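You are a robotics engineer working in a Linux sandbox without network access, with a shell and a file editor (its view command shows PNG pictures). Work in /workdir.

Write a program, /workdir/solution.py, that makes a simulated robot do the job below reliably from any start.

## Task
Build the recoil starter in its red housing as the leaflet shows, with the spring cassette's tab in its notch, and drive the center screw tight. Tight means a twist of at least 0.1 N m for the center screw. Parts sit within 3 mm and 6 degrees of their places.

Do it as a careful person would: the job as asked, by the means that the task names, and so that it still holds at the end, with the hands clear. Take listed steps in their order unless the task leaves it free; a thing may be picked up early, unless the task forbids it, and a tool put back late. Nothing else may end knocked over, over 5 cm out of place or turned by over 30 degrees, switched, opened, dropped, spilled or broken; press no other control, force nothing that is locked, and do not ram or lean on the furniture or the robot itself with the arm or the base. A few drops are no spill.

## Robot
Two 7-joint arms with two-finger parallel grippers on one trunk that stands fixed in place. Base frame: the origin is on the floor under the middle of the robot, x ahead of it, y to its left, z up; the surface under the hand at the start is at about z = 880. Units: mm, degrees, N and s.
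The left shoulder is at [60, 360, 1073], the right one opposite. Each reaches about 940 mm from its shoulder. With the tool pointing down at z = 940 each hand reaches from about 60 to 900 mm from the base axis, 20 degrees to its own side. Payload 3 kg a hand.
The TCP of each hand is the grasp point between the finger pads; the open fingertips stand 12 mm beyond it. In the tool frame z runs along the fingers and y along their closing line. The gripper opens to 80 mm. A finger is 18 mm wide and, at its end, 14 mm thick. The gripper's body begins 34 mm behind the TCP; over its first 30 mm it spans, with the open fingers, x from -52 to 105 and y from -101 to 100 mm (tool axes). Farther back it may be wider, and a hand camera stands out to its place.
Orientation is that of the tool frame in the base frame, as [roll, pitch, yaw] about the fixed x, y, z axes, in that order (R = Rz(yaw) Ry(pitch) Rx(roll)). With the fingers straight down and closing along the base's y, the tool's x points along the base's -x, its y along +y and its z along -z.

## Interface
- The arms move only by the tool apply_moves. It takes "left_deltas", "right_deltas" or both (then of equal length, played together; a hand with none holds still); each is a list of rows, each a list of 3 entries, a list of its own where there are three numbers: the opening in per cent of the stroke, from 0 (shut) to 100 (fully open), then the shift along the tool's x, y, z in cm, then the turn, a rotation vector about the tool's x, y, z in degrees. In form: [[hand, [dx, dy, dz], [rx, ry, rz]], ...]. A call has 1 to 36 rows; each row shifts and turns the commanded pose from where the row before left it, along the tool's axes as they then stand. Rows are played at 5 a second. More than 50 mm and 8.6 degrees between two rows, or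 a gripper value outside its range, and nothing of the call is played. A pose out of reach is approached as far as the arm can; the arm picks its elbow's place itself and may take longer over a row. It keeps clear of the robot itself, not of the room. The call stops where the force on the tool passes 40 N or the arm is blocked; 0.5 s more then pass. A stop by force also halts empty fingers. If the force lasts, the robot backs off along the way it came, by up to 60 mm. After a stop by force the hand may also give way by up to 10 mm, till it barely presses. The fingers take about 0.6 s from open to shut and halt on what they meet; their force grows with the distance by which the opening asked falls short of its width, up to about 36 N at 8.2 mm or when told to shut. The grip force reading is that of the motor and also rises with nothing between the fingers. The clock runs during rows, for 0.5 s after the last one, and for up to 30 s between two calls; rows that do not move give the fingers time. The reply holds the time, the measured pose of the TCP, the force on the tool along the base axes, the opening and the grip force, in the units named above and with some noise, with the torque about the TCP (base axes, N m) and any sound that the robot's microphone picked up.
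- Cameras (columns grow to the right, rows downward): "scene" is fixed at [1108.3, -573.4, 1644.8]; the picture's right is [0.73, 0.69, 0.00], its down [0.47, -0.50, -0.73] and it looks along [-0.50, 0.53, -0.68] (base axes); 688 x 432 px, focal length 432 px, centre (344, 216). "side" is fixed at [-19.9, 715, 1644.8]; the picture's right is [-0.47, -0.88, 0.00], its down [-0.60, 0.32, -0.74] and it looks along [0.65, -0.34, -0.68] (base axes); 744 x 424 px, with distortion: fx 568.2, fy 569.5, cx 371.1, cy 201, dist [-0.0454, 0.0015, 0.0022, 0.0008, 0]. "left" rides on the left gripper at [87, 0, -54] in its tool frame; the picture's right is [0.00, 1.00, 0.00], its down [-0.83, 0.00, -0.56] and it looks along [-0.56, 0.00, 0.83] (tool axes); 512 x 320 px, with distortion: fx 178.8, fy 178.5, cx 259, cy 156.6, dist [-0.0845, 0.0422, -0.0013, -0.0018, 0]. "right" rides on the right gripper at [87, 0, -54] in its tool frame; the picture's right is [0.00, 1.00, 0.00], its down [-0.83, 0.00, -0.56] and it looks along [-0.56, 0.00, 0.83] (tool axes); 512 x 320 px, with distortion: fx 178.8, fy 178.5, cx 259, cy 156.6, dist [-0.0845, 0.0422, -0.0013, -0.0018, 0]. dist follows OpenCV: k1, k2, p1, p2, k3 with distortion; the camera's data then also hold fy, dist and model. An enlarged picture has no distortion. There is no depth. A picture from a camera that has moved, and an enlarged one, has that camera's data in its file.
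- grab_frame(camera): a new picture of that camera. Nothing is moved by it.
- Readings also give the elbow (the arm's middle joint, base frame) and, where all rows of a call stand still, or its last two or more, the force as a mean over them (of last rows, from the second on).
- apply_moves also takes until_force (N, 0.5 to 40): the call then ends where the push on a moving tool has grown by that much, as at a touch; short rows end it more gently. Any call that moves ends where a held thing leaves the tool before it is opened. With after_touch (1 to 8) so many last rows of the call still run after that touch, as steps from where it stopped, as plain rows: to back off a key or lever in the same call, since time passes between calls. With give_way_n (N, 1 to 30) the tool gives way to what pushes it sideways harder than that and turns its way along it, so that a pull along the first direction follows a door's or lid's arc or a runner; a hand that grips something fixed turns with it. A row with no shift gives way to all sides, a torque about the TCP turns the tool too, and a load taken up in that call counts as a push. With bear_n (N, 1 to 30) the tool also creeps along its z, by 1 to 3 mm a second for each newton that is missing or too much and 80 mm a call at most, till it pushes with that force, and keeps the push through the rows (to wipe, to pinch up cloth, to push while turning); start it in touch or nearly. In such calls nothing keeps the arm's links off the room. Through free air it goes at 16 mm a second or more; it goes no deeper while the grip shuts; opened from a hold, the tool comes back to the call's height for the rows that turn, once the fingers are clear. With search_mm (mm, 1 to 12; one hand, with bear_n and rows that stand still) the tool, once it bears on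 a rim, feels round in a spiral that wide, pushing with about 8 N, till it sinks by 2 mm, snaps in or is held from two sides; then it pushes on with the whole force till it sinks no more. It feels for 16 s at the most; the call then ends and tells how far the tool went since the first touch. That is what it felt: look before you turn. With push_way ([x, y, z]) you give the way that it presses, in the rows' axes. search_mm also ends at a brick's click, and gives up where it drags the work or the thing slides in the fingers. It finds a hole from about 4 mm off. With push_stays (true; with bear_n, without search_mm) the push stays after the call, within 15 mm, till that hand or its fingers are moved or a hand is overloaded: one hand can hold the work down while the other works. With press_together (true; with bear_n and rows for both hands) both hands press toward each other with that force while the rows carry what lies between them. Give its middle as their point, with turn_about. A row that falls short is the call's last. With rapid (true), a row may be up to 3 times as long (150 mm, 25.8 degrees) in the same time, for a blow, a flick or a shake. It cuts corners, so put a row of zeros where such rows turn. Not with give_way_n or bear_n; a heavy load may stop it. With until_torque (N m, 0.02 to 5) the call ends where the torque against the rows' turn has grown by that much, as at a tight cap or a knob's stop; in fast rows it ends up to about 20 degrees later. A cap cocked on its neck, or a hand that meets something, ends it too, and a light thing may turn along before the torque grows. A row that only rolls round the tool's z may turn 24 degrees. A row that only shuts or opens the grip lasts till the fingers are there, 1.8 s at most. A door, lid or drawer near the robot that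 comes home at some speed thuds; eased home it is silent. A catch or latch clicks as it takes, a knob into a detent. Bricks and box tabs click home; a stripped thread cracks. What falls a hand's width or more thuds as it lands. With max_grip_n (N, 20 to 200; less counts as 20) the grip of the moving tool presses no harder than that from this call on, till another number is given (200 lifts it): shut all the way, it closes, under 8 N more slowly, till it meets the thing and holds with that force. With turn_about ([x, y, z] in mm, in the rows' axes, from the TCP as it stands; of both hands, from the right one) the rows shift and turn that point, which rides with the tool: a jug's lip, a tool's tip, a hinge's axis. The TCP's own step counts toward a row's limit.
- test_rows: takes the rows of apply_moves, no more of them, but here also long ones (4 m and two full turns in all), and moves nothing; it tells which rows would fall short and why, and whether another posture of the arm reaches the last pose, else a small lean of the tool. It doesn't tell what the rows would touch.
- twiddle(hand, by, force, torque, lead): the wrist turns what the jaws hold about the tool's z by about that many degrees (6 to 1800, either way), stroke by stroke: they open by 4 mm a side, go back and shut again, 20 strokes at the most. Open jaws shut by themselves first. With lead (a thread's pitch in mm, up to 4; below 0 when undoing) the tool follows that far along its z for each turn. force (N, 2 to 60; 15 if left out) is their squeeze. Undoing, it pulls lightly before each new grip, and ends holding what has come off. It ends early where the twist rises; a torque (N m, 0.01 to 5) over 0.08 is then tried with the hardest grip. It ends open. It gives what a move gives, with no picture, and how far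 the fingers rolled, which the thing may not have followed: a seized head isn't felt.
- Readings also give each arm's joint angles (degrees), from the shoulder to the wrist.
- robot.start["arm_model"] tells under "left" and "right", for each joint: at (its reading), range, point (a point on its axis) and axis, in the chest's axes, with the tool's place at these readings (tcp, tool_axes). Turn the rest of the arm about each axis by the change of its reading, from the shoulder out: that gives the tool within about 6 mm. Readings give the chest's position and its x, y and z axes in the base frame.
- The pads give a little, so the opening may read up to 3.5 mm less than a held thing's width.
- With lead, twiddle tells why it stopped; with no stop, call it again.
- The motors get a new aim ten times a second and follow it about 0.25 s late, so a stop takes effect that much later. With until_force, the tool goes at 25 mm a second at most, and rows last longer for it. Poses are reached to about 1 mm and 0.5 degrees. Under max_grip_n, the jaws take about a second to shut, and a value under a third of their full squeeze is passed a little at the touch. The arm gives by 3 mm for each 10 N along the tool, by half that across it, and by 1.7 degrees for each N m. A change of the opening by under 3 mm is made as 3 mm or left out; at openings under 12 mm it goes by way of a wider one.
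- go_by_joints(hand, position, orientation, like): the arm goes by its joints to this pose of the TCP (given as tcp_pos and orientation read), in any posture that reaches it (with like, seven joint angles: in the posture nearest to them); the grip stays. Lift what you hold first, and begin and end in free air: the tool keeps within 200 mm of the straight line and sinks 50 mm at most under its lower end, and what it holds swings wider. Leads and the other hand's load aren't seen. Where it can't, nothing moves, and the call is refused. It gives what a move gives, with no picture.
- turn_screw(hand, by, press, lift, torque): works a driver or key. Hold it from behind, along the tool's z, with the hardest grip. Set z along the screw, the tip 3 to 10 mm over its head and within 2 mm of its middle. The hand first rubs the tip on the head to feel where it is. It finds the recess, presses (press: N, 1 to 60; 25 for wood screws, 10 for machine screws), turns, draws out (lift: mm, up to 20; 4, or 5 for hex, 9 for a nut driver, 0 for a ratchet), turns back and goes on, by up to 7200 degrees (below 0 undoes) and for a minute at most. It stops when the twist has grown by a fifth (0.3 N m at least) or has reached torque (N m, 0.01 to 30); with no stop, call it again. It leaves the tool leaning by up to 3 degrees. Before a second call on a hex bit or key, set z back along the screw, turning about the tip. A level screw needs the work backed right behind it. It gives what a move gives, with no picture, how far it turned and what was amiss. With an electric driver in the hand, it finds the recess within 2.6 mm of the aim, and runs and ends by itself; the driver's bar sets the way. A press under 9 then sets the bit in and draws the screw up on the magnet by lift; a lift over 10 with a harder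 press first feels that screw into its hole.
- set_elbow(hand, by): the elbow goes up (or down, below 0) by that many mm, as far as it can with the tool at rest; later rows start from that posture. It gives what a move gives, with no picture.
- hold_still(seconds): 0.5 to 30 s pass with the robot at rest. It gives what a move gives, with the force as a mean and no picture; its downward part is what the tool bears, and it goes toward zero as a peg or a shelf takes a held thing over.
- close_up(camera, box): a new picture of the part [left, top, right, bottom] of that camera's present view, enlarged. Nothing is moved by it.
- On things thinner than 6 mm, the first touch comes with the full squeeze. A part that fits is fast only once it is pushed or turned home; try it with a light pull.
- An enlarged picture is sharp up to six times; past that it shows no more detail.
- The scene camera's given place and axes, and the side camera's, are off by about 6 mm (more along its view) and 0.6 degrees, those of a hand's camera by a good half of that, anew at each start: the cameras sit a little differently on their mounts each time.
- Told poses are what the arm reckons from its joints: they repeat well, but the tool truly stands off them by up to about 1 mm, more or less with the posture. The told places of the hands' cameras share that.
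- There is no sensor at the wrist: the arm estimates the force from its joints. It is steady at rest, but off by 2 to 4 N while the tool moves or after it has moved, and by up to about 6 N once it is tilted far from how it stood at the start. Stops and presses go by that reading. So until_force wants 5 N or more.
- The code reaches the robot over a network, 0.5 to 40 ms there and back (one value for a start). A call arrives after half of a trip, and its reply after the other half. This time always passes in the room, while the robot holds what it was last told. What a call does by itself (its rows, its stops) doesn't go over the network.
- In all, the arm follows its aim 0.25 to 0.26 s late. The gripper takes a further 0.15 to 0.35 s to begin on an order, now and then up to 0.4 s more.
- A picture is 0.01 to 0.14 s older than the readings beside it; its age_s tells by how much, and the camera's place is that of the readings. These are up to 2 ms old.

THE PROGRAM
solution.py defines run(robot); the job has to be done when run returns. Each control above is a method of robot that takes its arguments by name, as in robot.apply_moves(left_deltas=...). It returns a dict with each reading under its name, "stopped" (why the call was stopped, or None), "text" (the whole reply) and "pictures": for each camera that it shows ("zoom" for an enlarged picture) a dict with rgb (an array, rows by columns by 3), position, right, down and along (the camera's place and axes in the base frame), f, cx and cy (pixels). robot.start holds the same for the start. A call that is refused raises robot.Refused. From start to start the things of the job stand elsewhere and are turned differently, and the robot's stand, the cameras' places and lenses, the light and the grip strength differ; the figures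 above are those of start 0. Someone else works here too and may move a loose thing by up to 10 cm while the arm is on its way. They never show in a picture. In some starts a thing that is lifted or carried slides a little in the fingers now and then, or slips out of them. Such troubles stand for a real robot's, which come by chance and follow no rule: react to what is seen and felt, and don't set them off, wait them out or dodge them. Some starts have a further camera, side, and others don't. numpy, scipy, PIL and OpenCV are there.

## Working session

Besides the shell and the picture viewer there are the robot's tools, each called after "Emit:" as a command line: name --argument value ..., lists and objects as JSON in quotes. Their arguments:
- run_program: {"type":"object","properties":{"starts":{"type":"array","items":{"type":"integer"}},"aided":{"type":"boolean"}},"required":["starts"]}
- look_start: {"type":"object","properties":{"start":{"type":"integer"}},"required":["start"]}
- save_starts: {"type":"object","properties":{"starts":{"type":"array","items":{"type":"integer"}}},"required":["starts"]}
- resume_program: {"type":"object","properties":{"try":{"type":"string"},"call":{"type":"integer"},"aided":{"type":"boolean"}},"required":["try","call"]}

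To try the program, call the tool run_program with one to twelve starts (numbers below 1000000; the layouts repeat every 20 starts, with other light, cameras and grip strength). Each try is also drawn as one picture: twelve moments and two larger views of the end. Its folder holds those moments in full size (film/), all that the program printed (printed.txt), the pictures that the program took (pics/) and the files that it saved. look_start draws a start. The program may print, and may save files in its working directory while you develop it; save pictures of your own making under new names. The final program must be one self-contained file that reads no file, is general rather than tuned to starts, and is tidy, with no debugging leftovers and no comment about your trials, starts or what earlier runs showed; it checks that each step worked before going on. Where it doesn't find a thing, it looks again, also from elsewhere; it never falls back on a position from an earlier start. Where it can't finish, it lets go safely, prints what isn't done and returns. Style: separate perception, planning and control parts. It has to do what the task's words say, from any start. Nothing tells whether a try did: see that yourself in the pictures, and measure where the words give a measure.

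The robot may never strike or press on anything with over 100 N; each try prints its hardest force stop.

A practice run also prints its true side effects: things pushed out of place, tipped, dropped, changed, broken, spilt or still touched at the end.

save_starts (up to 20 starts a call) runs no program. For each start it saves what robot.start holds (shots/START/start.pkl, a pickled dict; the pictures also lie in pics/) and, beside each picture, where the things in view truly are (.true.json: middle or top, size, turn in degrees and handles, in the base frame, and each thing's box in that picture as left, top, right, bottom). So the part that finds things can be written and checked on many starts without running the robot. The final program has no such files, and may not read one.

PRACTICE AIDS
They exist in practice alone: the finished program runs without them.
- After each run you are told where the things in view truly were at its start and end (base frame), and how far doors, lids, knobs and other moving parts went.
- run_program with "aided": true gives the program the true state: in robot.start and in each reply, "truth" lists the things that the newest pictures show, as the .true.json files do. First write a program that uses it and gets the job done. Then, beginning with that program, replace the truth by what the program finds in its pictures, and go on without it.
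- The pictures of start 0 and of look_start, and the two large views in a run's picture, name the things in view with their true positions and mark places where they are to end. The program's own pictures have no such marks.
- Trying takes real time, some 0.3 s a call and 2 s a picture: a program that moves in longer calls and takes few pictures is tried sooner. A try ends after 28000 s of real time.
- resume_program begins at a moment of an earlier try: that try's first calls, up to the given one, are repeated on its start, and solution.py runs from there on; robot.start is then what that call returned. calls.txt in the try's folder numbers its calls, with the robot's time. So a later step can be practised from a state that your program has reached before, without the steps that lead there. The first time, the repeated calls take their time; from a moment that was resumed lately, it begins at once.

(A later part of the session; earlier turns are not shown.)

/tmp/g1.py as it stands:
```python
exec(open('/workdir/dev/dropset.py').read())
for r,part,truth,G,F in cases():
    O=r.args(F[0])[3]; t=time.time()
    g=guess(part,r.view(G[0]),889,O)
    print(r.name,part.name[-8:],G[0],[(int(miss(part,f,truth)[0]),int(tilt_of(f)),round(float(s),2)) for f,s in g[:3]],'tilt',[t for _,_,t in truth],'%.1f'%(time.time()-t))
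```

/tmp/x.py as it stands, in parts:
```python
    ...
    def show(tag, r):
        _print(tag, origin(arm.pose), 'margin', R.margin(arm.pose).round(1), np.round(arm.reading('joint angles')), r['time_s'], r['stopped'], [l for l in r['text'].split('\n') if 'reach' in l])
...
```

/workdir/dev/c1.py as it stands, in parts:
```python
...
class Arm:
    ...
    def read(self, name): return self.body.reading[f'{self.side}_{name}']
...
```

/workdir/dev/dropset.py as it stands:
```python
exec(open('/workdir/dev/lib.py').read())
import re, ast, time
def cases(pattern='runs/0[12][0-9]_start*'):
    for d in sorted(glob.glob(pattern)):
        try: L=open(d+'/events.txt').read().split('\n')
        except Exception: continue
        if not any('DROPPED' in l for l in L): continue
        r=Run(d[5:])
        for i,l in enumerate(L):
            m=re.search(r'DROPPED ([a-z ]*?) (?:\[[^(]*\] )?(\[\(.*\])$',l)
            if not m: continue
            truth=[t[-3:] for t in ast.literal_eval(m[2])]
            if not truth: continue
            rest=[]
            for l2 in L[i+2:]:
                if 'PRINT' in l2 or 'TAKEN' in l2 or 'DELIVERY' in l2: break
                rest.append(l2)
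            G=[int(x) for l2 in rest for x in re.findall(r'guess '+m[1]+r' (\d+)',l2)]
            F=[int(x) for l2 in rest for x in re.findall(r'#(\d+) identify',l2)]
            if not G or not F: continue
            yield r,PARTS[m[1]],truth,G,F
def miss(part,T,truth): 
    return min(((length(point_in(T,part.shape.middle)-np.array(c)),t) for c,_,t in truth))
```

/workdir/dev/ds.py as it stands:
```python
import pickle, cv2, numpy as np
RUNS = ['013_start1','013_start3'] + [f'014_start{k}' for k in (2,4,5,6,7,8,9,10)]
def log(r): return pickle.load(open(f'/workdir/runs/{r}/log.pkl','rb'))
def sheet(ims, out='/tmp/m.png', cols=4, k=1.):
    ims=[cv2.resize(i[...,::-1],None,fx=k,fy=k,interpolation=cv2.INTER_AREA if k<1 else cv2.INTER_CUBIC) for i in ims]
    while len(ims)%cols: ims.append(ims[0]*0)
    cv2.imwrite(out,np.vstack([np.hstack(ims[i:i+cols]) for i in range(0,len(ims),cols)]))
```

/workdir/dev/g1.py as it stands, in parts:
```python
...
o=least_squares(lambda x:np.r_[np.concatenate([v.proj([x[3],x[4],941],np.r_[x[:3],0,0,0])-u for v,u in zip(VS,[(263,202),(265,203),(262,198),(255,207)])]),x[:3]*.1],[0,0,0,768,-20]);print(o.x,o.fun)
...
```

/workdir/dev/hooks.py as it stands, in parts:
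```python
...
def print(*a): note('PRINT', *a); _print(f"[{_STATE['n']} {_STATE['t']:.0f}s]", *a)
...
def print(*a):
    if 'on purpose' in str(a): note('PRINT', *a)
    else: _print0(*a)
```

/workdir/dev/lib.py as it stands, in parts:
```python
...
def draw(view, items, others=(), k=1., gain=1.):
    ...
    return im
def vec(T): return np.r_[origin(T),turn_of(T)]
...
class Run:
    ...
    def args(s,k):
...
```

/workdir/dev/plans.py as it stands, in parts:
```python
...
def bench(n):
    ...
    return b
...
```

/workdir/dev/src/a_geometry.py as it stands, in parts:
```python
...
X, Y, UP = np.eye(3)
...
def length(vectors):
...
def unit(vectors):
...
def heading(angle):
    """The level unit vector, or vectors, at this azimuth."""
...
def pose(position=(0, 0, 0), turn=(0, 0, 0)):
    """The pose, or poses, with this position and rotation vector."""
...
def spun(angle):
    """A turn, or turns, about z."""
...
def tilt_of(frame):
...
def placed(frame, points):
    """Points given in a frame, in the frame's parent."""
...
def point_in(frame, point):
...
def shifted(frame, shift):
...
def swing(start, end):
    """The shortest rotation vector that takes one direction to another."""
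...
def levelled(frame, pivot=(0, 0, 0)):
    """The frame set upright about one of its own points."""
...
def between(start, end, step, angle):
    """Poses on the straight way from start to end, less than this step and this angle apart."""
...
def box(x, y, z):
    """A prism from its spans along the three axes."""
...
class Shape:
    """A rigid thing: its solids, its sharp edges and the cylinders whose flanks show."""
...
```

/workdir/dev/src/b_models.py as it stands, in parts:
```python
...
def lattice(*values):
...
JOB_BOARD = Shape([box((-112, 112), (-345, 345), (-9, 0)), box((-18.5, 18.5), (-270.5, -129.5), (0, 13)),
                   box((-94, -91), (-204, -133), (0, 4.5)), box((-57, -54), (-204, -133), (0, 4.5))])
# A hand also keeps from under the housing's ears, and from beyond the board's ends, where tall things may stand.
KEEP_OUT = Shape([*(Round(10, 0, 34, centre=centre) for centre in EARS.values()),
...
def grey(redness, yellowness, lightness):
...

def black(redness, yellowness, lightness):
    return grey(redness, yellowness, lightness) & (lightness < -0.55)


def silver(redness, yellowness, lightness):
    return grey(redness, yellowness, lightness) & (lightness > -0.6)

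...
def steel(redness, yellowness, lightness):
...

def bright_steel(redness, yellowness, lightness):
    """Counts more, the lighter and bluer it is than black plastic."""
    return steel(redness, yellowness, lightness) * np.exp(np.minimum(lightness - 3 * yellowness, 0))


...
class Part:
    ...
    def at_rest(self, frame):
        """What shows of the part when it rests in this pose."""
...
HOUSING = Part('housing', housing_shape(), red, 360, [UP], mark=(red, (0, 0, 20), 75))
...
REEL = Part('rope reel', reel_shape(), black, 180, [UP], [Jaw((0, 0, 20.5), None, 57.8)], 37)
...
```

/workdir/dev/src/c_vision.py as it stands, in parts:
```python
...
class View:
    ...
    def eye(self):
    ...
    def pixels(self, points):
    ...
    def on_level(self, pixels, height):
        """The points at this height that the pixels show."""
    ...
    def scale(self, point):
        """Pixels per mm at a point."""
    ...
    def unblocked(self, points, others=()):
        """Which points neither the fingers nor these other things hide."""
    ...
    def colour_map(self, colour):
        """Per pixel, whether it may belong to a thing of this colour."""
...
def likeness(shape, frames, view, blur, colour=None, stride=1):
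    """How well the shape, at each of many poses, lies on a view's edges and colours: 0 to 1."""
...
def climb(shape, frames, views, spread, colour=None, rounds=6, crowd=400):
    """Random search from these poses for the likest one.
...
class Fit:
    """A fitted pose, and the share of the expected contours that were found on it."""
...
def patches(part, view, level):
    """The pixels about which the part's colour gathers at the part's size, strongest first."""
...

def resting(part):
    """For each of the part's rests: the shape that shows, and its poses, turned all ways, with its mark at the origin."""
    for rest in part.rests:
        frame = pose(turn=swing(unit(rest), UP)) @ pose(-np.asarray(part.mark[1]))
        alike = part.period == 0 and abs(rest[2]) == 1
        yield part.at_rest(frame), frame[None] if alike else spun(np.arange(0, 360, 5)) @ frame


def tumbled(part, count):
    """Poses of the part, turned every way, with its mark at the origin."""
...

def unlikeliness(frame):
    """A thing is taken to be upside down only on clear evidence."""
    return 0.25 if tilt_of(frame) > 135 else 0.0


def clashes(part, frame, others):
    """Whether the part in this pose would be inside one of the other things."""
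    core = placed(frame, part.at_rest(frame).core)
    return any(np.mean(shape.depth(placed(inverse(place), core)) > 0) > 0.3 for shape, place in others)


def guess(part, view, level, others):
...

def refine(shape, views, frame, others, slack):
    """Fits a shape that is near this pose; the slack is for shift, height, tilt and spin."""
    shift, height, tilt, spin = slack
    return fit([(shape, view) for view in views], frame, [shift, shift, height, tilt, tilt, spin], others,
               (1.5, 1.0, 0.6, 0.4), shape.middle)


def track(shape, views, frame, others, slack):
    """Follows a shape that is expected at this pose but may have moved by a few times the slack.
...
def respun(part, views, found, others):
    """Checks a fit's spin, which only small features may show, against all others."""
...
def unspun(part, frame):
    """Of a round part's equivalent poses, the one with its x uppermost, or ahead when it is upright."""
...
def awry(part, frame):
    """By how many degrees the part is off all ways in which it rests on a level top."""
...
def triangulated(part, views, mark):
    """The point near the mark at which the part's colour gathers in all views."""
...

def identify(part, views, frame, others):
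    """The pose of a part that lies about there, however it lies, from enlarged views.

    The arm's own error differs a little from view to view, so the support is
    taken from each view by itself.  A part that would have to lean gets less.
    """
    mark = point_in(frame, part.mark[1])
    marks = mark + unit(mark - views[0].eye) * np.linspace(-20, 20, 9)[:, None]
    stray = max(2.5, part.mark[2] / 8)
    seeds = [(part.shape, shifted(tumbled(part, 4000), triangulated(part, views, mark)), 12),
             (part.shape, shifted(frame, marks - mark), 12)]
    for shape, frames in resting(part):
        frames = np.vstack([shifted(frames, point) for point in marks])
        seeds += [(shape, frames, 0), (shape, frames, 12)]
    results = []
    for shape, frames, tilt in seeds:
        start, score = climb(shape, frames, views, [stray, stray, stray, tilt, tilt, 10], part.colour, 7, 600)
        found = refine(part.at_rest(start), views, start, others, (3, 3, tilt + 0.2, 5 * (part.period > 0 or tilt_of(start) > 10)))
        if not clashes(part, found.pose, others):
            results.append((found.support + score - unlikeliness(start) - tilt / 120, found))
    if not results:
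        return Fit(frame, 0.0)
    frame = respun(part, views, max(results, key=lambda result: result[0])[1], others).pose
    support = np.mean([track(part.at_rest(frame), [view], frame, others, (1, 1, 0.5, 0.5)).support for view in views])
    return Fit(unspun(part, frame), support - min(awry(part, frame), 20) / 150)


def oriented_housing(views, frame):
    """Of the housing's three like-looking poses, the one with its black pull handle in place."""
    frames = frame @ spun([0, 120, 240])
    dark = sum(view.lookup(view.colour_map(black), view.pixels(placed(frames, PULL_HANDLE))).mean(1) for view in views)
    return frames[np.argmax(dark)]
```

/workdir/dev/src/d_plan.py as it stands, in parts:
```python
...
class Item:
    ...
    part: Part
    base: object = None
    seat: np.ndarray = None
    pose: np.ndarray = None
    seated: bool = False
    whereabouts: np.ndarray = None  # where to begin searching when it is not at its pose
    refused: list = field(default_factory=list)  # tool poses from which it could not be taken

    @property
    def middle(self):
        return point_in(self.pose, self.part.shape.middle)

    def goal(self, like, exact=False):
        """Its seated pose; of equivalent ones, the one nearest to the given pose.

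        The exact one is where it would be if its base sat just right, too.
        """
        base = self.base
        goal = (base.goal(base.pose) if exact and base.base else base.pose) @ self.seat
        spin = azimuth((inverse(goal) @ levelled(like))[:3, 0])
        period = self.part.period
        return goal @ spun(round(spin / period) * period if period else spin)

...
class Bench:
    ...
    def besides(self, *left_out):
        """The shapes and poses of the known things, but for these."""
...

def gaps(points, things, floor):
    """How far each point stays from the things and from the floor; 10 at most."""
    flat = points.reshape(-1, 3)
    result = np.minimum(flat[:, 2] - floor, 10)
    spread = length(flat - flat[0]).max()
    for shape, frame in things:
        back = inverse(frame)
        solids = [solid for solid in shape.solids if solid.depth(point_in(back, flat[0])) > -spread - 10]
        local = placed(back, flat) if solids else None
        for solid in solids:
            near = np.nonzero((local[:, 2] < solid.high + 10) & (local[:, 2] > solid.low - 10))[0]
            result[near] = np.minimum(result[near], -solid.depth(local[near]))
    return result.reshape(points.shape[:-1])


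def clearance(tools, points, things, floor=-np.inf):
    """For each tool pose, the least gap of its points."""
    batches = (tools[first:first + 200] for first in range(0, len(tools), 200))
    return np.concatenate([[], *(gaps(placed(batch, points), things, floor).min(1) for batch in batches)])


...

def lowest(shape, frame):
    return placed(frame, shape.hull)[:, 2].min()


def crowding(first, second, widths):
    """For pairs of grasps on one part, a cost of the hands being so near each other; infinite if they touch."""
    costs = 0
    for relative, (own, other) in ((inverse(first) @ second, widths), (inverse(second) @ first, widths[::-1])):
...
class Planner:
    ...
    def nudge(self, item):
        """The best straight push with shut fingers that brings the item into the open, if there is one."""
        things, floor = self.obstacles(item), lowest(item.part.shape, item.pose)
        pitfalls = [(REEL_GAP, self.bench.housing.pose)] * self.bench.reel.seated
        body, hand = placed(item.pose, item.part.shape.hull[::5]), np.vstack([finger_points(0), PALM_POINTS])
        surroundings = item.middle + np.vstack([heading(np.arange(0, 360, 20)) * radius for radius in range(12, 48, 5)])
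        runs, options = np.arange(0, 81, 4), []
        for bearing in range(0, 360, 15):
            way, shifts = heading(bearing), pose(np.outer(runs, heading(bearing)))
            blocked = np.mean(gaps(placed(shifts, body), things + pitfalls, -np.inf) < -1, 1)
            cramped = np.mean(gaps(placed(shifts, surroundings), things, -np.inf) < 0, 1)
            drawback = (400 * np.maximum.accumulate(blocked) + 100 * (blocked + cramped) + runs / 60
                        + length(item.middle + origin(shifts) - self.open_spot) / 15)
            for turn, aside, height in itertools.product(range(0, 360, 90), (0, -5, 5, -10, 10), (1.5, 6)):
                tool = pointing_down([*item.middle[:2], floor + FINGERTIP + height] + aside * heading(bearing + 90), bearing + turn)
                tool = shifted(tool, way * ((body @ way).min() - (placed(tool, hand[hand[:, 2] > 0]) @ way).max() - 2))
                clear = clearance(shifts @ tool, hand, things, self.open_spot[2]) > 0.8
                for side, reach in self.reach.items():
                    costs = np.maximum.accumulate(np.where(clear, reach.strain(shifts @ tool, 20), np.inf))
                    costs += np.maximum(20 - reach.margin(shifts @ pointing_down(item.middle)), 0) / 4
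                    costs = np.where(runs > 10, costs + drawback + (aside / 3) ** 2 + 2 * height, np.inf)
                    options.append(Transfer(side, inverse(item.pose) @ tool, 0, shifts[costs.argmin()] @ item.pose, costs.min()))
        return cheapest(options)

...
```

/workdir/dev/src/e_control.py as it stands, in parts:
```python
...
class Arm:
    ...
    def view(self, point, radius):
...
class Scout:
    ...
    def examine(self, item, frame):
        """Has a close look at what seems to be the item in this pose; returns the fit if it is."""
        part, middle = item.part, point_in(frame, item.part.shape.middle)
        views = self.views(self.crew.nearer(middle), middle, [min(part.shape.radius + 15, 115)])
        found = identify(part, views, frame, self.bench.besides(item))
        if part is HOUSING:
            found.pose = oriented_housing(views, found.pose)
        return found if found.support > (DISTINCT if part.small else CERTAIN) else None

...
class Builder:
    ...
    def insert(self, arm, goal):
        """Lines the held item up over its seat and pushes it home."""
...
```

View /tmp/m.png

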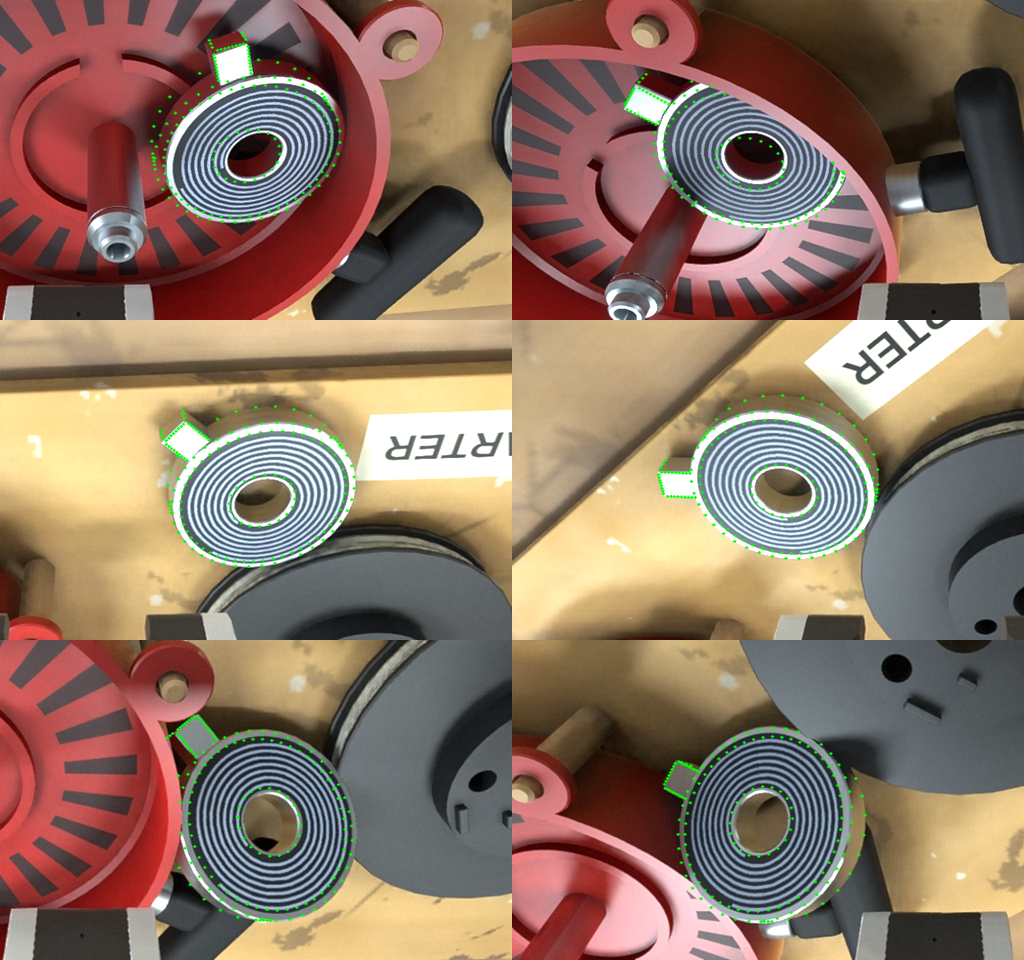

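```bash
cd /workdir; cp -r dev/src dev/src_v3; cat > /tmp/ed.py <<'EOF'
import sys; sys.path.insert(0,'/workdir/dev'); from edit import *
s=open('/workdir/dev/src/d_plan.py').read()
g=s[s.index('def gaps('):s.index('def clearance(')]
sub('d', g, '')
sub('d', '''def lowest(shape, frame):
    return placed(frame, shape.hull)[:, 2].min()


''', '')
with open('/workdir/dev/src/a_geometry.py','a') as f:
    f.write('''

def lowest(shape, frame):
    return placed(frame, shape.hull)[..., 2].min(-1)


'''+g.replace('def gaps(points, things, floor):','def gaps(points, things, floor=-np.inf):').rstrip()+'\n')
sub('d', "things + pitfalls, -np.inf)", "things + pitfalls)")
sub('d', "surroundings), things, -np.inf)", "surroundings), things)")
sub('b', "# A hand also keeps from under", "TABLE = Shape([box((-700, 700), (-1200, 1200), (-60, -9))])\n# A hand also keeps from under")
between('c', 'def clashes(', 'def refine(', '''def oddness(part, frame, things):
    """Grows where the part in this pose would lie inside the things, or where they would not bear it."""
    if not things:
        return 0.0
    shape = part.at_rest(frame)
    hull = placed(frame, shape.hull)
    room = gaps(hull, things)
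    bearing = hull[room < 5] - placed(frame, shape.core).mean(0)
    overhang = -np.max(bearing @ heading(np.arange(0, 360, 30)).T, 0, initial=-30).min()
    return np.clip((-room.min() - 2) / 30, 0, 0.25) + np.clip((overhang - 5) / 100, 0, 0.1)


def guess(part, view, level, others):
    """Poses at which a wide view may show the part, each with its likeness, best first."""
    guesses = []
    stray = max(2.0, part.mark[2] / 5)
    seeds = [(*seed, tilt) for seed in resting(part) for tilt in (0, 12)[:2 - part.small]] + [(part.shape, tumbled(part, 1500), 12)]
    twins = [point_in(frame, part.mark[1]) for shape, frame in others if shape is part.shape]
    for pixel in patches(part, view, level)[:10]:
        if any(length(view.pixels(twin) - pixel) < 0.7 * part.mark[2] * view.scale(twin) for twin in twins):
            continue
        ray = view.on_level(pixel, np.linspace(level + 70, level, 36))
        beneath = ray[np.argmin(np.r_[view.unblocked(ray, others)[:-1], False]), 2]
        lifts = np.arange(0, min(part.shape.radius, level + 55 - beneath), 12) if others else [0]
        found = []
        for shape, frames, tilt in seeds:
            heights = beneath - placed(frames, part.shape.hull[::4])[..., 2].min(1)
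            frames = np.vstack([shifted(frames, view.on_level(pixel, heights + lift)) for lift in lifts])
            frame, score = climb(shape, frames, [view], [stray, stray, 5, tilt, tilt, 10], part.colour)
            found.append((frame, score - unlikeliness(frame) - tilt / 120 - 0.15 * clashes(part, frame, others)))
        guesses.append(max(found, key=lambda pair: pair[1]))
    return sorted(guesses, key=lambda pair: -pair[1])


''')
sub('c','def oddness(', '''def clashes(part, frame, others):
    """Whether the part in this pose would be inside one of the other things."""
    return np.mean(gaps(placed(frame, part.at_rest(frame).core), others) < 0) > 0.3


def oddness(''')
EOF
python3 /tmp/ed.py; OMP_NUM_THREADS=1 python3 /tmp/g1.py
```

```text
020_start23 pawl 87 [(85, 0, 0.76), (178, 76, 0.55), (156, 70, 0.53)] tilt [90, 0] 1.6
020_start23 pawl 92 [(145, 0, 0.44), (160, 74, 0.41), (13, 0, 0.34)] tilt [0, 54] 0.9
021_start24 pawl 68 [(84, 0, 0.77), (8, 0, 0.63), (165, 0, 0.59)] tilt [90, 0] 1.6
022_start26 er screw 129 [(79, 41, 0.36), (37, 80, 0.35), (63, 0, 0.33)] tilt [0, 0] 1.0
022_start27 er screw 126 [(264, 0, 0.54), (351, 80, 0.46), (5, 43, 0.32)] tilt [78, 0] 0.8
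026_start100 cassette 28 [(15, 17, 0.5), (145, 92, 0.37), (96, 118, 0.28)] tilt [22] 1.3
026_start101 cassette 26 [(17, 0, 0.6), (91, 53, 0.34), (115, 88, 0.26)] tilt [19] 1.3
026_start101 cassette 36 [(12, 0, 0.67), (114, 102, 0.56), (90, 124, 0.42)] tilt [0] 0.8
026_start101 cassette 40 [(13, 0, 0.63), (84, 128, 0.29), (113, 89, 0.25)] tilt [20] 1.2
026_start101 ope reel 60 [(0, 0, 0.54)] tilt [10] 0.3
026_start101 ope reel 71 [(5, 0, 0.48)] tilt [14] 0.3
026_start101 ope reel 76 [(1, 7, 0.59)] tilt [9] 0.2
026_start103 cassette 28 [(1, 0, 0.74), (113, 0, 0.23)] tilt [7] 0.5
027_start100 cassette 26 [(10, 0, 0.7), (171, 134, 0.27), (120, 0, 0.24)] tilt [7] 0.9
027_start100 cassette 30 [(11, 0, 0.72), (116, 132, 0.3), (172, 104, 0.26)] tilt [7] 1.1
027_start102 cassette 36 [(4, 0, 0.71), (90, 57, 0.33), (78, 74, 0.33)] tilt [46] 1.1
027_start102 cassette 48 [(1, 0, 0.73), (120, 102, 0.58), (85, 0, 0.39)] tilt [0] 0.9
027_start102 cassette 52 [(5, 0, 0.72), (123, 102, 0.54), (87, 0, 0.38)] tilt [0] 0.9
027_start102 ope reel 67 [(2, 0, 0.51)] tilt [3] 0.2
027_start102 ope reel 71 [(4, 0, 0.58)] tilt [15] 0.3
027_start102 ope reel 75 [(23, 0, 0.31)] tilt [27] 0.3
027_start103 cassette 28 [(12, 129, 0.54), (73, 67, 0.42), (199, 73, 0.27)] tilt [51] 1.7
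027_start103 cassette 37 [(1, 0, 0.77), (66, 82, 0.43), (94, 92, 0.41)] tilt [4] 1.0
027_start103 cassette 41 [(3, 15, 0.61), (123, 93, 0.46), (134, 72, 0.38)] tilt [18] 1.1
027_start103 ope reel 61 [(4, 0, 0.14)] tilt [14] 0.3
027_start104 cassette 28 [(1, 0, 0.69), (114, 0, 0.07)] tilt [6] 0.6
027_start104 cassette 36 [(7, 0, 0.67), (81, 110, 0.48), (111, 0, 0.24)] tilt [6] 1.3
027_start104 cassette 46 [(7, 0, 0.7), (106, 75, 0.61), (135, 97, 0.39)] tilt [0] 1.1
027_start104 ope reel 59 [(6, 0, 0.46)] tilt [19] 0.3
027_start104 ope reel 63 [(23, 0, 0.3)] tilt [27] 0.3
027_start104 ope reel 67 [(10, 0, 0.46)] tilt [22] 0.3
```

```bash
cd /workdir; cat > /tmp/a.py <<'EOF'
exec(open('/workdir/dev/lib.py').read())
ims=[]
for n,i,k in (('027_start103',61,76),('027_start102',75,94),('027_start104',63,76)):
    r=Run(n); v=r.view(i); O=r.args(k)[3]
    g=guess(REEL,v,889,O)
    ims+=[draw(v,[(REEL.shape,g[0][0])]), np.dstack([v.colour_map(black)*255]*3).astype(np.uint8)]
    print(v.white)
sheet(ims,cols=2)
EOF
OMP_NUM_THREADS=1 python3 /tmp/a.py
```

```text
[150.5 147.  143. ]
[171.5 185.  188.5]
[138.  148.5 154. ]
```

View /tmp/m.png

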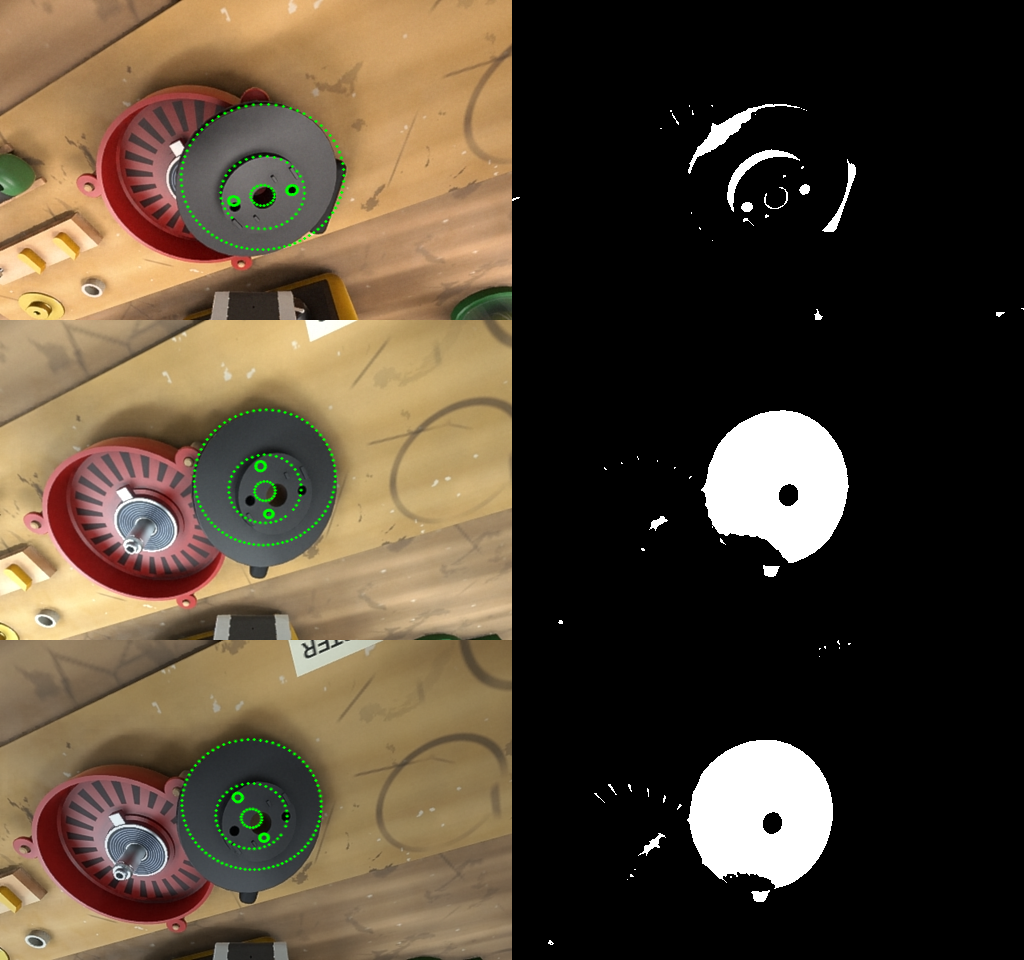

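```bash
cd /workdir; cat > /tmp/ed.py <<'EOF'
import sys; sys.path.insert(0,'/workdir/dev'); from edit import *
sub('b','''def black(redness, yellowness, lightness):
    return grey(redness, yellowness, lightness) & (lightness < -0.55)


''','')
sub('b','''def bright_steel(''','''def black(redness, yellowness, lightness):
    """Counts less where it glares."""
    return steel(redness, yellowness, lightness) * np.clip(-lightness / 0.5, 0, 1)


def bright_steel(''')
between('c','def resting(part):','def unlikeliness(','''def postures(part):
    """The ways the part may lie: the shape that shows, many poses with its mark at the origin, and how loose the tilt is.

    It is level on one of its rests, or leans from there, or has tumbled any way.
    """
    random, centred = np.random.default_rng(2), pose(-np.asarray(part.mark[1]))
    for rest in part.rests:
        frame = pose(turn=swing(unit(rest), UP)) @ centred
        alike = part.period == 0 and abs(rest[2]) == 1
        yield part.at_rest(frame), frame[None] if alike else spun(np.arange(0, 360, 5)) @ frame, 0
        leans = pose(turn=random.normal(size=(300, 3)) * [18, 18, 0])
        yield part.at_rest(frame), leans @ spun(random.uniform(0, 360, 300)) @ frame, 8
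    yield part.shape, pose(turn=Rotation.from_quat(random.normal(size=(1500, 4))).as_rotvec(degrees=True)) @ centred, 12


''')
between('c','def unlikeliness(','def clashes(','''def unlikeliness(part, frame, tilt):
    """A thing is taken to lean, and even more to be upside down, only on clear evidence."""
    return (0.1 if part.small else 0.05) * (tilt > 0) + 0.25 * (tilt_of(frame) > 135)


''')
sub('c',"    seeds = [(*seed, tilt) for seed in resting(part) for tilt in (0, 12)[:2 - part.small]] + [(part.shape, tumbled(part, 1500), 12)]\n","")
sub('c',"""        for shape, frames, tilt in seeds:
            heights""","""        for shape, frames, tilt in postures(part):
            heights""")
sub('c',"score - unlikeliness(frame) - tilt / 120 - 0.15","score - unlikeliness(part, frame, tilt) - 0.15")
between('c','def identify(','def oriented_housing(','''def identify(part, views, frame, others, ground):
    """The pose of a part that lies about there, however it lies, from enlarged views.

    The arm's own error differs a little from view to view, so the support is
    taken from each view by itself.  A part in an odd pose gets less.
    """
    mark = point_in(frame, part.mark[1])
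    marks = [*(mark + unit(mark - views[0].eye) * np.linspace(-20, 20, 7)[:, None]), triangulated(part, views, mark)]
    stray = max(2.5, part.mark[2] / 8)
    results = []
    for shape, frames, tilt in [*postures(part), (part.shape, shifted(frame, -mark)[None], 12)]:
        frames = np.vstack([shifted(frames, point) for point in marks])
        start, score = climb(shape, frames, views, [stray, stray, stray, tilt, tilt, 10], part.colour, 7, 600)
        spin = 5 * (part.period > 0 or tilt_of(start) > 10)
        found = refine(part.at_rest(start), views, start, others, (3, 3, tilt + 0.2, spin))
        results.append((found.support + score - unlikeliness(part, start, tilt) - 2 * oddness(part, found.pose, others + ground), found))
    frame = respun(part, views, max(results, key=lambda result: result[0])[1], others).pose
    support = np.mean([track(part.at_rest(frame), [view], frame, others, (1, 1, 0.5, 0.5)).support for view in views])
    return Fit(unspun(part, frame), support - min(awry(part, frame), 20) / 200 - oddness(part, frame, others + ground))


''')
sub('e',"found = identify(part, views, frame, self.bench.besides(item))","found = identify(part, views, frame, self.bench.besides(item), self.bench.ground)")
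sub('d','''    @property
    def thread_left(self):''','''    @property
    def ground(self):
        """The shapes and poses of the board and the table, once the housing has shown where they are."""
        return [] if self.housing.pose is None else [(shape, levelled(self.housing.pose)) for shape in (JOB_BOARD, TABLE)]

    @property
    def thread_left(self):''')
EOF
python3 /tmp/ed.py; cat > /tmp/g3.py <<'EOF'
exec(open('/workdir/dev/dropset.py').read())
def ground(O):
    H=[f for s,f in O if s is HOUSING.shape]
    return [(s,levelled(H[0])) for s in (JOB_BOARD,TABLE)] if H else []
for r,part,truth,G,F in cases(sys.argv[1]):
  for k in F[:3]:
    part,views,frame,O=r.args(k); t=time.time(); f=identify(part,views,frame,O,ground(O)); o=r.fits[k]
    print(r.name[1:3]+'_'+r.name[9:],k,part.name[-4:],[t for _,_,t in truth],'old %d/%d° %.2f'%(miss(part,o['pose'],truth)[0],tilt_of(o['pose']),o['support']),
     '| new %d/%d° %.2f odd %.2f'%(miss(part,f.pose,truth)[0],tilt_of(f.pose),f.support,oddness(part,f.pose,O+ground(O))),'%.0fs'%(time.time()-t),flush=True)
EOF
export OMP_NUM_THREADS=1; python3 /tmp/g1.py | cut -c5-100 > /tmp/o1 & python3 /tmp/g3.py 'runs/0[12][0-9]_start*' > /tmp/o2; wait; cat /tmp/o1 /tmp/o2
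```

```text
start23 pawl 87 [(85, 0, 0.76), (177, 48, 0.56), (161, 64, 0.54)] tilt [90, 0] 2.9
start23 pawl 92 [(6, 55, 0.54), (158, 102, 0.45), (160, 70, 0.43)] tilt [0, 54] 1.6
start24 pawl 68 [(84, 0, 0.77), (8, 0, 0.63), (165, 0, 0.59)] tilt [90, 0] 2.8
start26 er screw 129 [(75, 54, 0.57), (21, 50, 0.54), (64, 51, 0.52)] tilt [0, 0] 1.8
start27 er screw 126 [(8, 66, 0.63), (264, 0, 0.54), (40, 49, 0.53)] tilt [78, 0] 1.5
start100 cassette 28 [(7, 16, 0.57), (147, 91, 0.45), (87, 108, 0.31)] tilt [22] 1.5
start101 cassette 26 [(17, 0, 0.6), (79, 114, 0.41), (110, 89, 0.29)] tilt [19] 1.5
start101 cassette 36 [(12, 0, 0.67), (120, 104, 0.64), (88, 126, 0.42)] tilt [0] 0.9
start101 cassette 40 [(1, 18, 0.65), (86, 130, 0.41), (115, 89, 0.38)] tilt [20] 1.5
start101 ope reel 60 [(0, 0, 0.54)] tilt [10] 0.3
start101 ope reel 71 [(1, 0, 0.54)] tilt [14] 0.4
start101 ope reel 76 [(3, 0, 0.57)] tilt [9] 0.3
start103 cassette 28 [(1, 0, 0.74), (111, 49, 0.26)] tilt [7] 0.6
start100 cassette 26 [(10, 0, 0.7), (116, 132, 0.33), (181, 109, 0.31)] tilt [7] 1.0
start100 cassette 30 [(11, 0, 0.72), (117, 131, 0.33), (171, 133, 0.29)] tilt [7] 1.3
start102 cassette 36 [(4, 0, 0.71), (86, 130, 0.4), (77, 0, 0.24)] tilt [46] 1.3
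start102 cassette 48 [(1, 0, 0.73), (124, 69, 0.56), (95, 133, 0.41)] tilt [0] 1.0
start102 cassette 52 [(5, 0, 0.72), (125, 102, 0.57), (90, 110, 0.4)] tilt [0] 1.0
start102 ope reel 67 [(1, 0, 0.56)] tilt [3] 0.3
start102 ope reel 71 [(4, 0, 0.57)] tilt [15] 0.4
start102 ope reel 75 [(4, 17, 0.35)] tilt [27] 0.3
start103 cassette 28 [(74, 62, 0.65), (11, 124, 0.64), (189, 69, 0.34)] tilt [51] 1.9
start103 cassette 37 [(1, 0, 0.77), (96, 91, 0.46), (67, 87, 0.45)] tilt [4] 1.2
start103 cassette 41 [(2, 19, 0.57), (129, 80, 0.45), (127, 92, 0.42)] tilt [18] 1.2
start103 ope reel 61 [(2, 0, 0.45)] tilt [14] 0.3
start104 cassette 28 [(1, 0, 0.69), (107, 133, 0.32)] tilt [6] 0.7
start104 cassette 36 [(7, 0, 0.67), (81, 108, 0.56), (222, 130, 0.26)] tilt [6] 1.5
start104 cassette 46 [(7, 0, 0.7), (107, 97, 0.66), (145, 96, 0.41)] tilt [0] 1.2
start104 ope reel 59 [(0, 18, 0.52)] tilt [19] 0.3
start104 ope reel 63 [(9, 34, 0.34)] tilt [27] 0.3
start104 ope reel 67 [(1, 25, 0.49)] tilt [22] 0.3
20_23 84 pawl [90, 0] old 2/90° 0.93 | new 2/90° 0.94 odd 0.00 2s
20_23 96 pawl [90, 0] old 2/0° 0.97 | new 2/0° 0.99 odd 0.00 2s
20_23 100 pawl [90, 0] old 23/49° 0.17 | new 26/54° 0.74 odd 0.00 2s
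20_23 100 pawl [0, 54] old 10/49° 0.17 | new 1/54° 0.74 odd 0.00 2s
20_23 103 pawl [0, 54] old 149/0° 0.25 | new 149/0° 0.27 odd 0.00 2s
20_23 106 pawl [0, 54] old 155/44° 0.13 | new 152/64° 0.34 odd 0.08 2s
21_24 63 pawl [90, 0] old 2/90° 0.95 | new 2/90° 0.94 odd 0.00 2s
21_24 75 pawl [90, 0] old 2/0° 1.00 | new 2/0° 1.00 odd 0.00 2s
21_24 79 pawl [90, 0] old 6/90° 0.92 | new 6/90° 0.93 odd 0.00 2s
22_26 136 crew [0, 0] old 10/7° 0.46 | new 1/80° 0.49 odd 0.00 2s
22_26 139 crew [0, 0] old 205/0° 0.27 | new 205/0° 0.17 odd 0.10 2s
22_26 142 crew [0, 0] old 73/56° 0.31 | new 76/55° 0.44 odd 0.00 2s
22_27 125 crew [78, 0] old 112/0° 0.30 | new 117/80° 0.30 odd 0.00 2s
22_27 128 crew [78, 0] old 145/42° 0.21 | new 144/80° 0.28 odd 0.06 2s
22_27 131 crew [78, 0] old 25/58° 0.23 | new 14/57° 0.26 odd 0.00 1s
26_100 39 ette [22] old 78/50° 0.21 | new 89/126° 0.19 odd 0.18 2s
26_100 42 ette [22] old 106/45° 0.13 | new 84/135° 0.10 odd 0.15 2s
26_101 36 ette [19] old 2/19° 0.62 | new 2/19° 0.64 odd 0.00 2s
26_101 48 ette [0] old 2/0° 0.74 | new 2/0° 0.70 odd 0.00 2s
26_101 52 ette [20] old 18/0° 0.62 | new 2/21° 0.61 odd 0.00 2s
26_101 73 reel [10] old 72/133° 0.24 | new 79/100° 0.10 odd 0.25 1s
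26_101 76 reel [10] old 2/175° 0.66 | new 1/10° 0.80 odd 0.01 2s
26_101 83 reel [14] old 2/13° 0.78 | new 2/13° 0.79 odd 0.02 2s
26_101 87 reel [9] old 1/8° 0.76 | new 1/8° 0.81 odd 0.00 2s
26_103 39 ette [7] old 0/7° 0.67 | new 0/6° 0.68 odd 0.00 2s
27_100 36 ette [7] old 2/0° 0.67 | new 2/0° 0.67 odd 0.00 2s
27_100 40 ette [7] old 1/0° 0.65 | new 1/7° 0.68 odd 0.00 2s
27_102 51 ette [46] old 0/49° 0.56 | new 0/46° 0.63 odd 0.00 2s
27_102 54 ette [46] old 89/127° 0.30 | new 77/0° 0.28 odd 0.00 2s
27_102 66 ette [0] old 1/0° 0.68 | new 1/0° 0.67 odd 0.00 2s
27_102 70 ette [0] old 0/3° 0.65 | new 1/0° 0.66 odd 0.02 2s
27_102 73 ette [0] old 127/123° 0.42 | new 117/117° 0.55 odd 0.09 2s
27_102 86 reel [3] old 1/2° 0.84 | new 1/2° 0.85 odd 0.00 1s
27_102 90 reel [15] old 1/14° 0.82 | new 1/14° 0.84 odd 0.00 2s
27_102 94 reel [27] old 0/26° 0.76 | new 1/26° 0.80 odd 0.00 1s
27_103 39 ette [51] old 78/131° 0.42 | new 78/131° 0.30 odd 0.18 2s
27_103 42 ette [51] old 16/117° 0.59 | new 9/50° 0.73 odd 0.00 2s
27_103 50 ette [4] old 1/5° 0.71 | new 1/5° 0.77 odd 0.00 2s
27_103 54 ette [18] old 48/0° 0.48 | new 34/0° 0.29 odd 0.08 2s
27_103 57 ette [18] old 126/68° 0.38 | new 129/70° 0.26 odd 0.25 2s
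27_103 60 ette [18] old 134/110° 0.26 | new 134/113° 0.10 odd 0.18 2s
27_103 76 reel [14] old 80/131° 0.29 | new 59/0° 0.27 odd 0.08 1s
27_103 79 reel [14] old 28/0° 0.38 | new 16/0° 0.24 odd 0.15 2s
27_103 82 reel [14] old 393/84° 0.32 | new 432/0° 0.28 odd 0.00 1s
27_104 39 ette [6] old 2/0° 0.64 | new 0/5° 0.70 odd 0.00 2s
27_104 47 ette [6] old 2/0° 0.69 | new 2/0° 0.66 odd 0.00 2s
27_104 59 ette [0] old 1/0° 0.74 | new 1/0° 0.74 odd 0.00 2s
27_104 72 reel [19] old 0/19° 0.79 | new 0/19° 0.82 odd 0.00 1s
27_104 76 reel [27] old 1/26° 0.78 | new 1/26° 0.82 odd 0.00 1s
27_104 80 reel [22] old 0/22° 0.78 | new 0/22° 0.82 odd 0.00 1s
```

```bash
cd /workdir; cat >> dev/dropset.py <<'EOF'
def ground(O):
    H=[f for s,f in O if s is HOUSING.shape]
    return [(s,levelled(H[0])) for s in (JOB_BOARD,TABLE)] if H else []
EOF
cat > /tmp/a.py <<'EOF'
exec(open('/workdir/dev/dropset.py').read())
ims=[]
for n,k in (('027_start102',73),('022_start26',136),('027_start103',42)):
    r=Run(n); part,views,frame,O=r.args(k); f=identify(part,views,frame,O,ground(O)); ims+=r.show(k,f.pose); print(vec(f.pose),f.support,[v.eye for v in views])
sheet(ims,cols=2)
EOF
OMP_NUM_THREADS=1 python3 /tmp/a.py
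```

```text
[ 665.    233.29  915.22   -9.62 -117.08    5.87] 0.5513544280150499 [array([ 566.44,  123.71, 1042.72]), array([ 589.02,  287.74, 1042.62])]
[ 759.   -218.74  909.6   -79.51  -49.1   -94.16] 0.4887399817788278 [array([ 711.71, -308.21, 1035.48]), array([ 674.64, -146.99, 1034.99])]
[ 780.04    1.7   915.82  -27.98  -70.05 -158.21] 0.7269060015678406 [array([ 664.92,  -25.35, 1034.47]), array([ 735.61,  118.45, 1034.16])]
```

View /tmp/m.png

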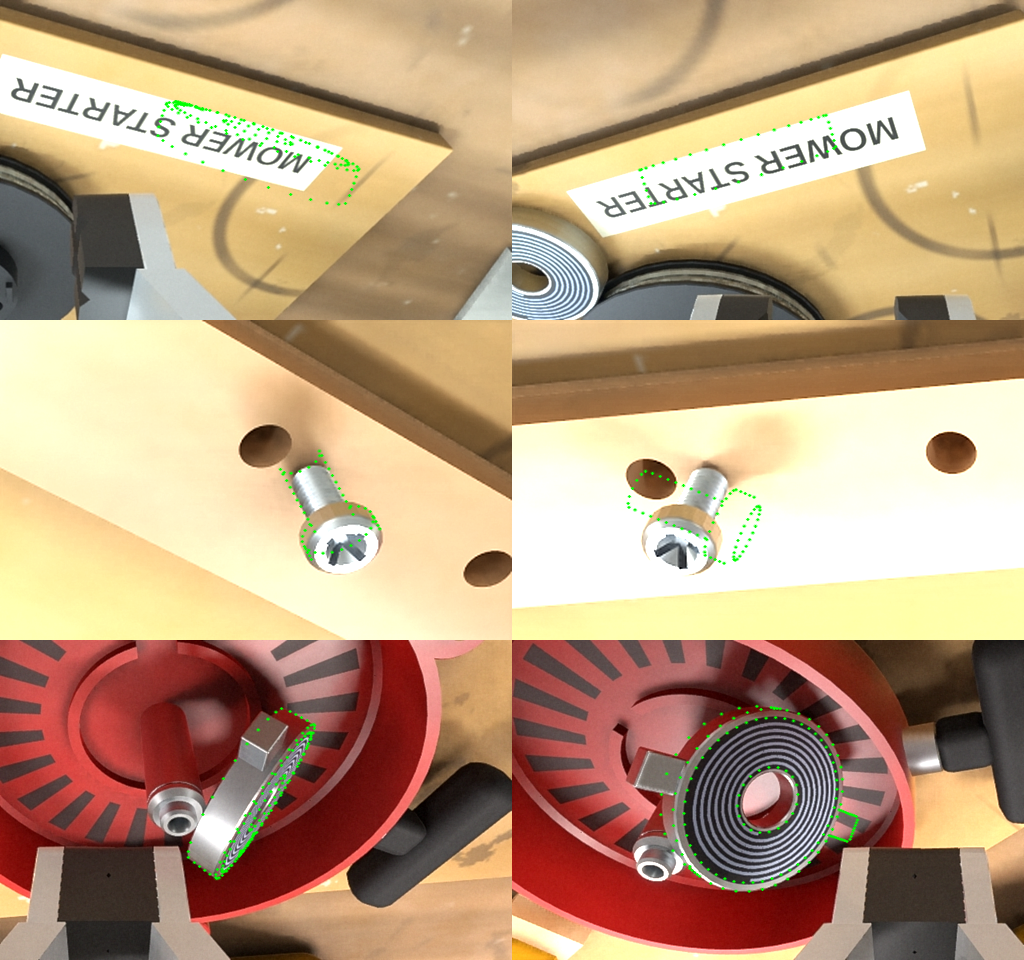

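```bash
cd /workdir; cat > /tmp/ed.py <<'EOF'
import sys; sys.path.insert(0,'/workdir/dev'); from edit import *
between('c','''    shape = part.at_rest(frame)
    hull = placed(frame, shape.hull)''','def guess(','''    hull = placed(frame, part.shape.hull)
    bearing = hull[gaps(hull, things) < 5] - placed(frame, part.shape.core).mean(0)
    overhang = -np.max(bearing @ heading(np.arange(0, 360, 30)).T, 0, initial=-30).min()
    overlap = -gaps(placed(frame, part.at_rest(frame).hull), things).min()
    return np.clip((overlap - 2) / 30, 0, 0.25) + np.clip((overhang - 5) / 100, 0, 0.1)


''')
EOF
python3 /tmp/ed.py; cat > /tmp/a.py <<'EOF'
exec(open('/workdir/dev/dropset.py').read())
ims=[]
r=Run('022_start26'); part,views,frame,others=r.args(136); G=ground(others)
mark = point_in(frame, part.mark[1]); print(mark, triangulated(part,views,mark))
marks = [*(mark + unit(mark - views[0].eye) * np.linspace(-20, 20, 7)[:, None]), triangulated(part, views, mark)]
stray = max(2.5, part.mark[2] / 8)
for shape, frames, tilt in [*postures(part), (part.shape, shifted(frame, -mark)[None], 12)]:
    frames = np.vstack([shifted(frames, point) for point in marks])
    start, score = climb(shape, frames, views, [stray, stray, stray, tilt, tilt, 10], part.colour, 7, 600)
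    spin = 5 * (part.period > 0 or tilt_of(start) > 10)
    found = refine(part.at_rest(start), views, start, others, (3, 3, tilt + 0.2, spin))
    print(tilt,point_in(found.pose,part.mark[1]),tilt_of(found.pose).round(),'%.2f %.2f %.2f'%(found.support,score,oddness(part,found.pose,others+G)))
print([e['truth'] and truth(e,'screw') for e in (v.e for v in views)])
T=pose([759,-212,902])
best=climb(part.shape,shifted(np.eye(4),lattice(range(750,770,2),range(-230,-205,2),(900,902,904))),views,[2,2,2,0,0,0]); print(vec(best[0]),best[1])
for s in (part.shape,part.standing):
    f=refine(s,views,best[0],others,(3,3,.2,0)); print(vec(f.pose),f.support,[likeness(s,f.pose[None],v,.4,part.colour,2) for v in views],[likeness(s,f.pose[None],v,.4,None,2) for v in views])
ims=r.show(136,f.pose,gain=1)+[np.dstack([v.colour_map(part.colour)*255]*3).astype(np.uint8) for v in views]
sheet(ims,cols=2)
EOF
OMP_NUM_THREADS=1 python3 /tmp/a.py
```

```text
[ 774.84 -206.9   892.74] [ 769.84 -201.9   910.24]
0 [ 766.83 -203.28  909.17] 0.0 0.27 0.35 0.00
8 [ 767.18 -203.82  910.22] 5.0 0.33 0.33 0.00
0 [ 765.62 -205.51  912.11] 80.0 0.33 0.21 0.00
8 [ 767.4  -203.44  910.31] 32.0 0.25 0.29 0.14
0 [ 763.64 -210.01  905.78] 180.0 0.27 0.20 0.00
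8 [ 766.6  -203.27  908.9 ] 147.0 0.35 0.28 0.00
12 [ 766.81 -203.01  911.14] 43.0 0.13 0.30 0.06
12 [ 768.46 -213.78  909.94] 7.0 0.53 0.29 0.00
[[([763.0, -210.0, 911.0], -90.0, 0), ([694.0, -248.0, 904.0], -90.0, 0)], [([763.0, -210.0, 911.0], -90.0, 0), ([694.0, -248.0, 904.0], -90.0, 0)]]
[ 763.21 -210.48  903.07    0.      0.      0.  ] 0.5994881893397437
[ 763.28 -210.37  902.98   -0.06   -0.03    0.  ] 0.7347187 [array([0.53]), array([0.45])] [array([0.63]), array([0.54])]
[ 763.28 -210.3   902.9    -0.03   -0.01   -0.  ] 0.7356322 [array([0.66]), array([0.47])] [array([0.76]), array([0.62])]
```

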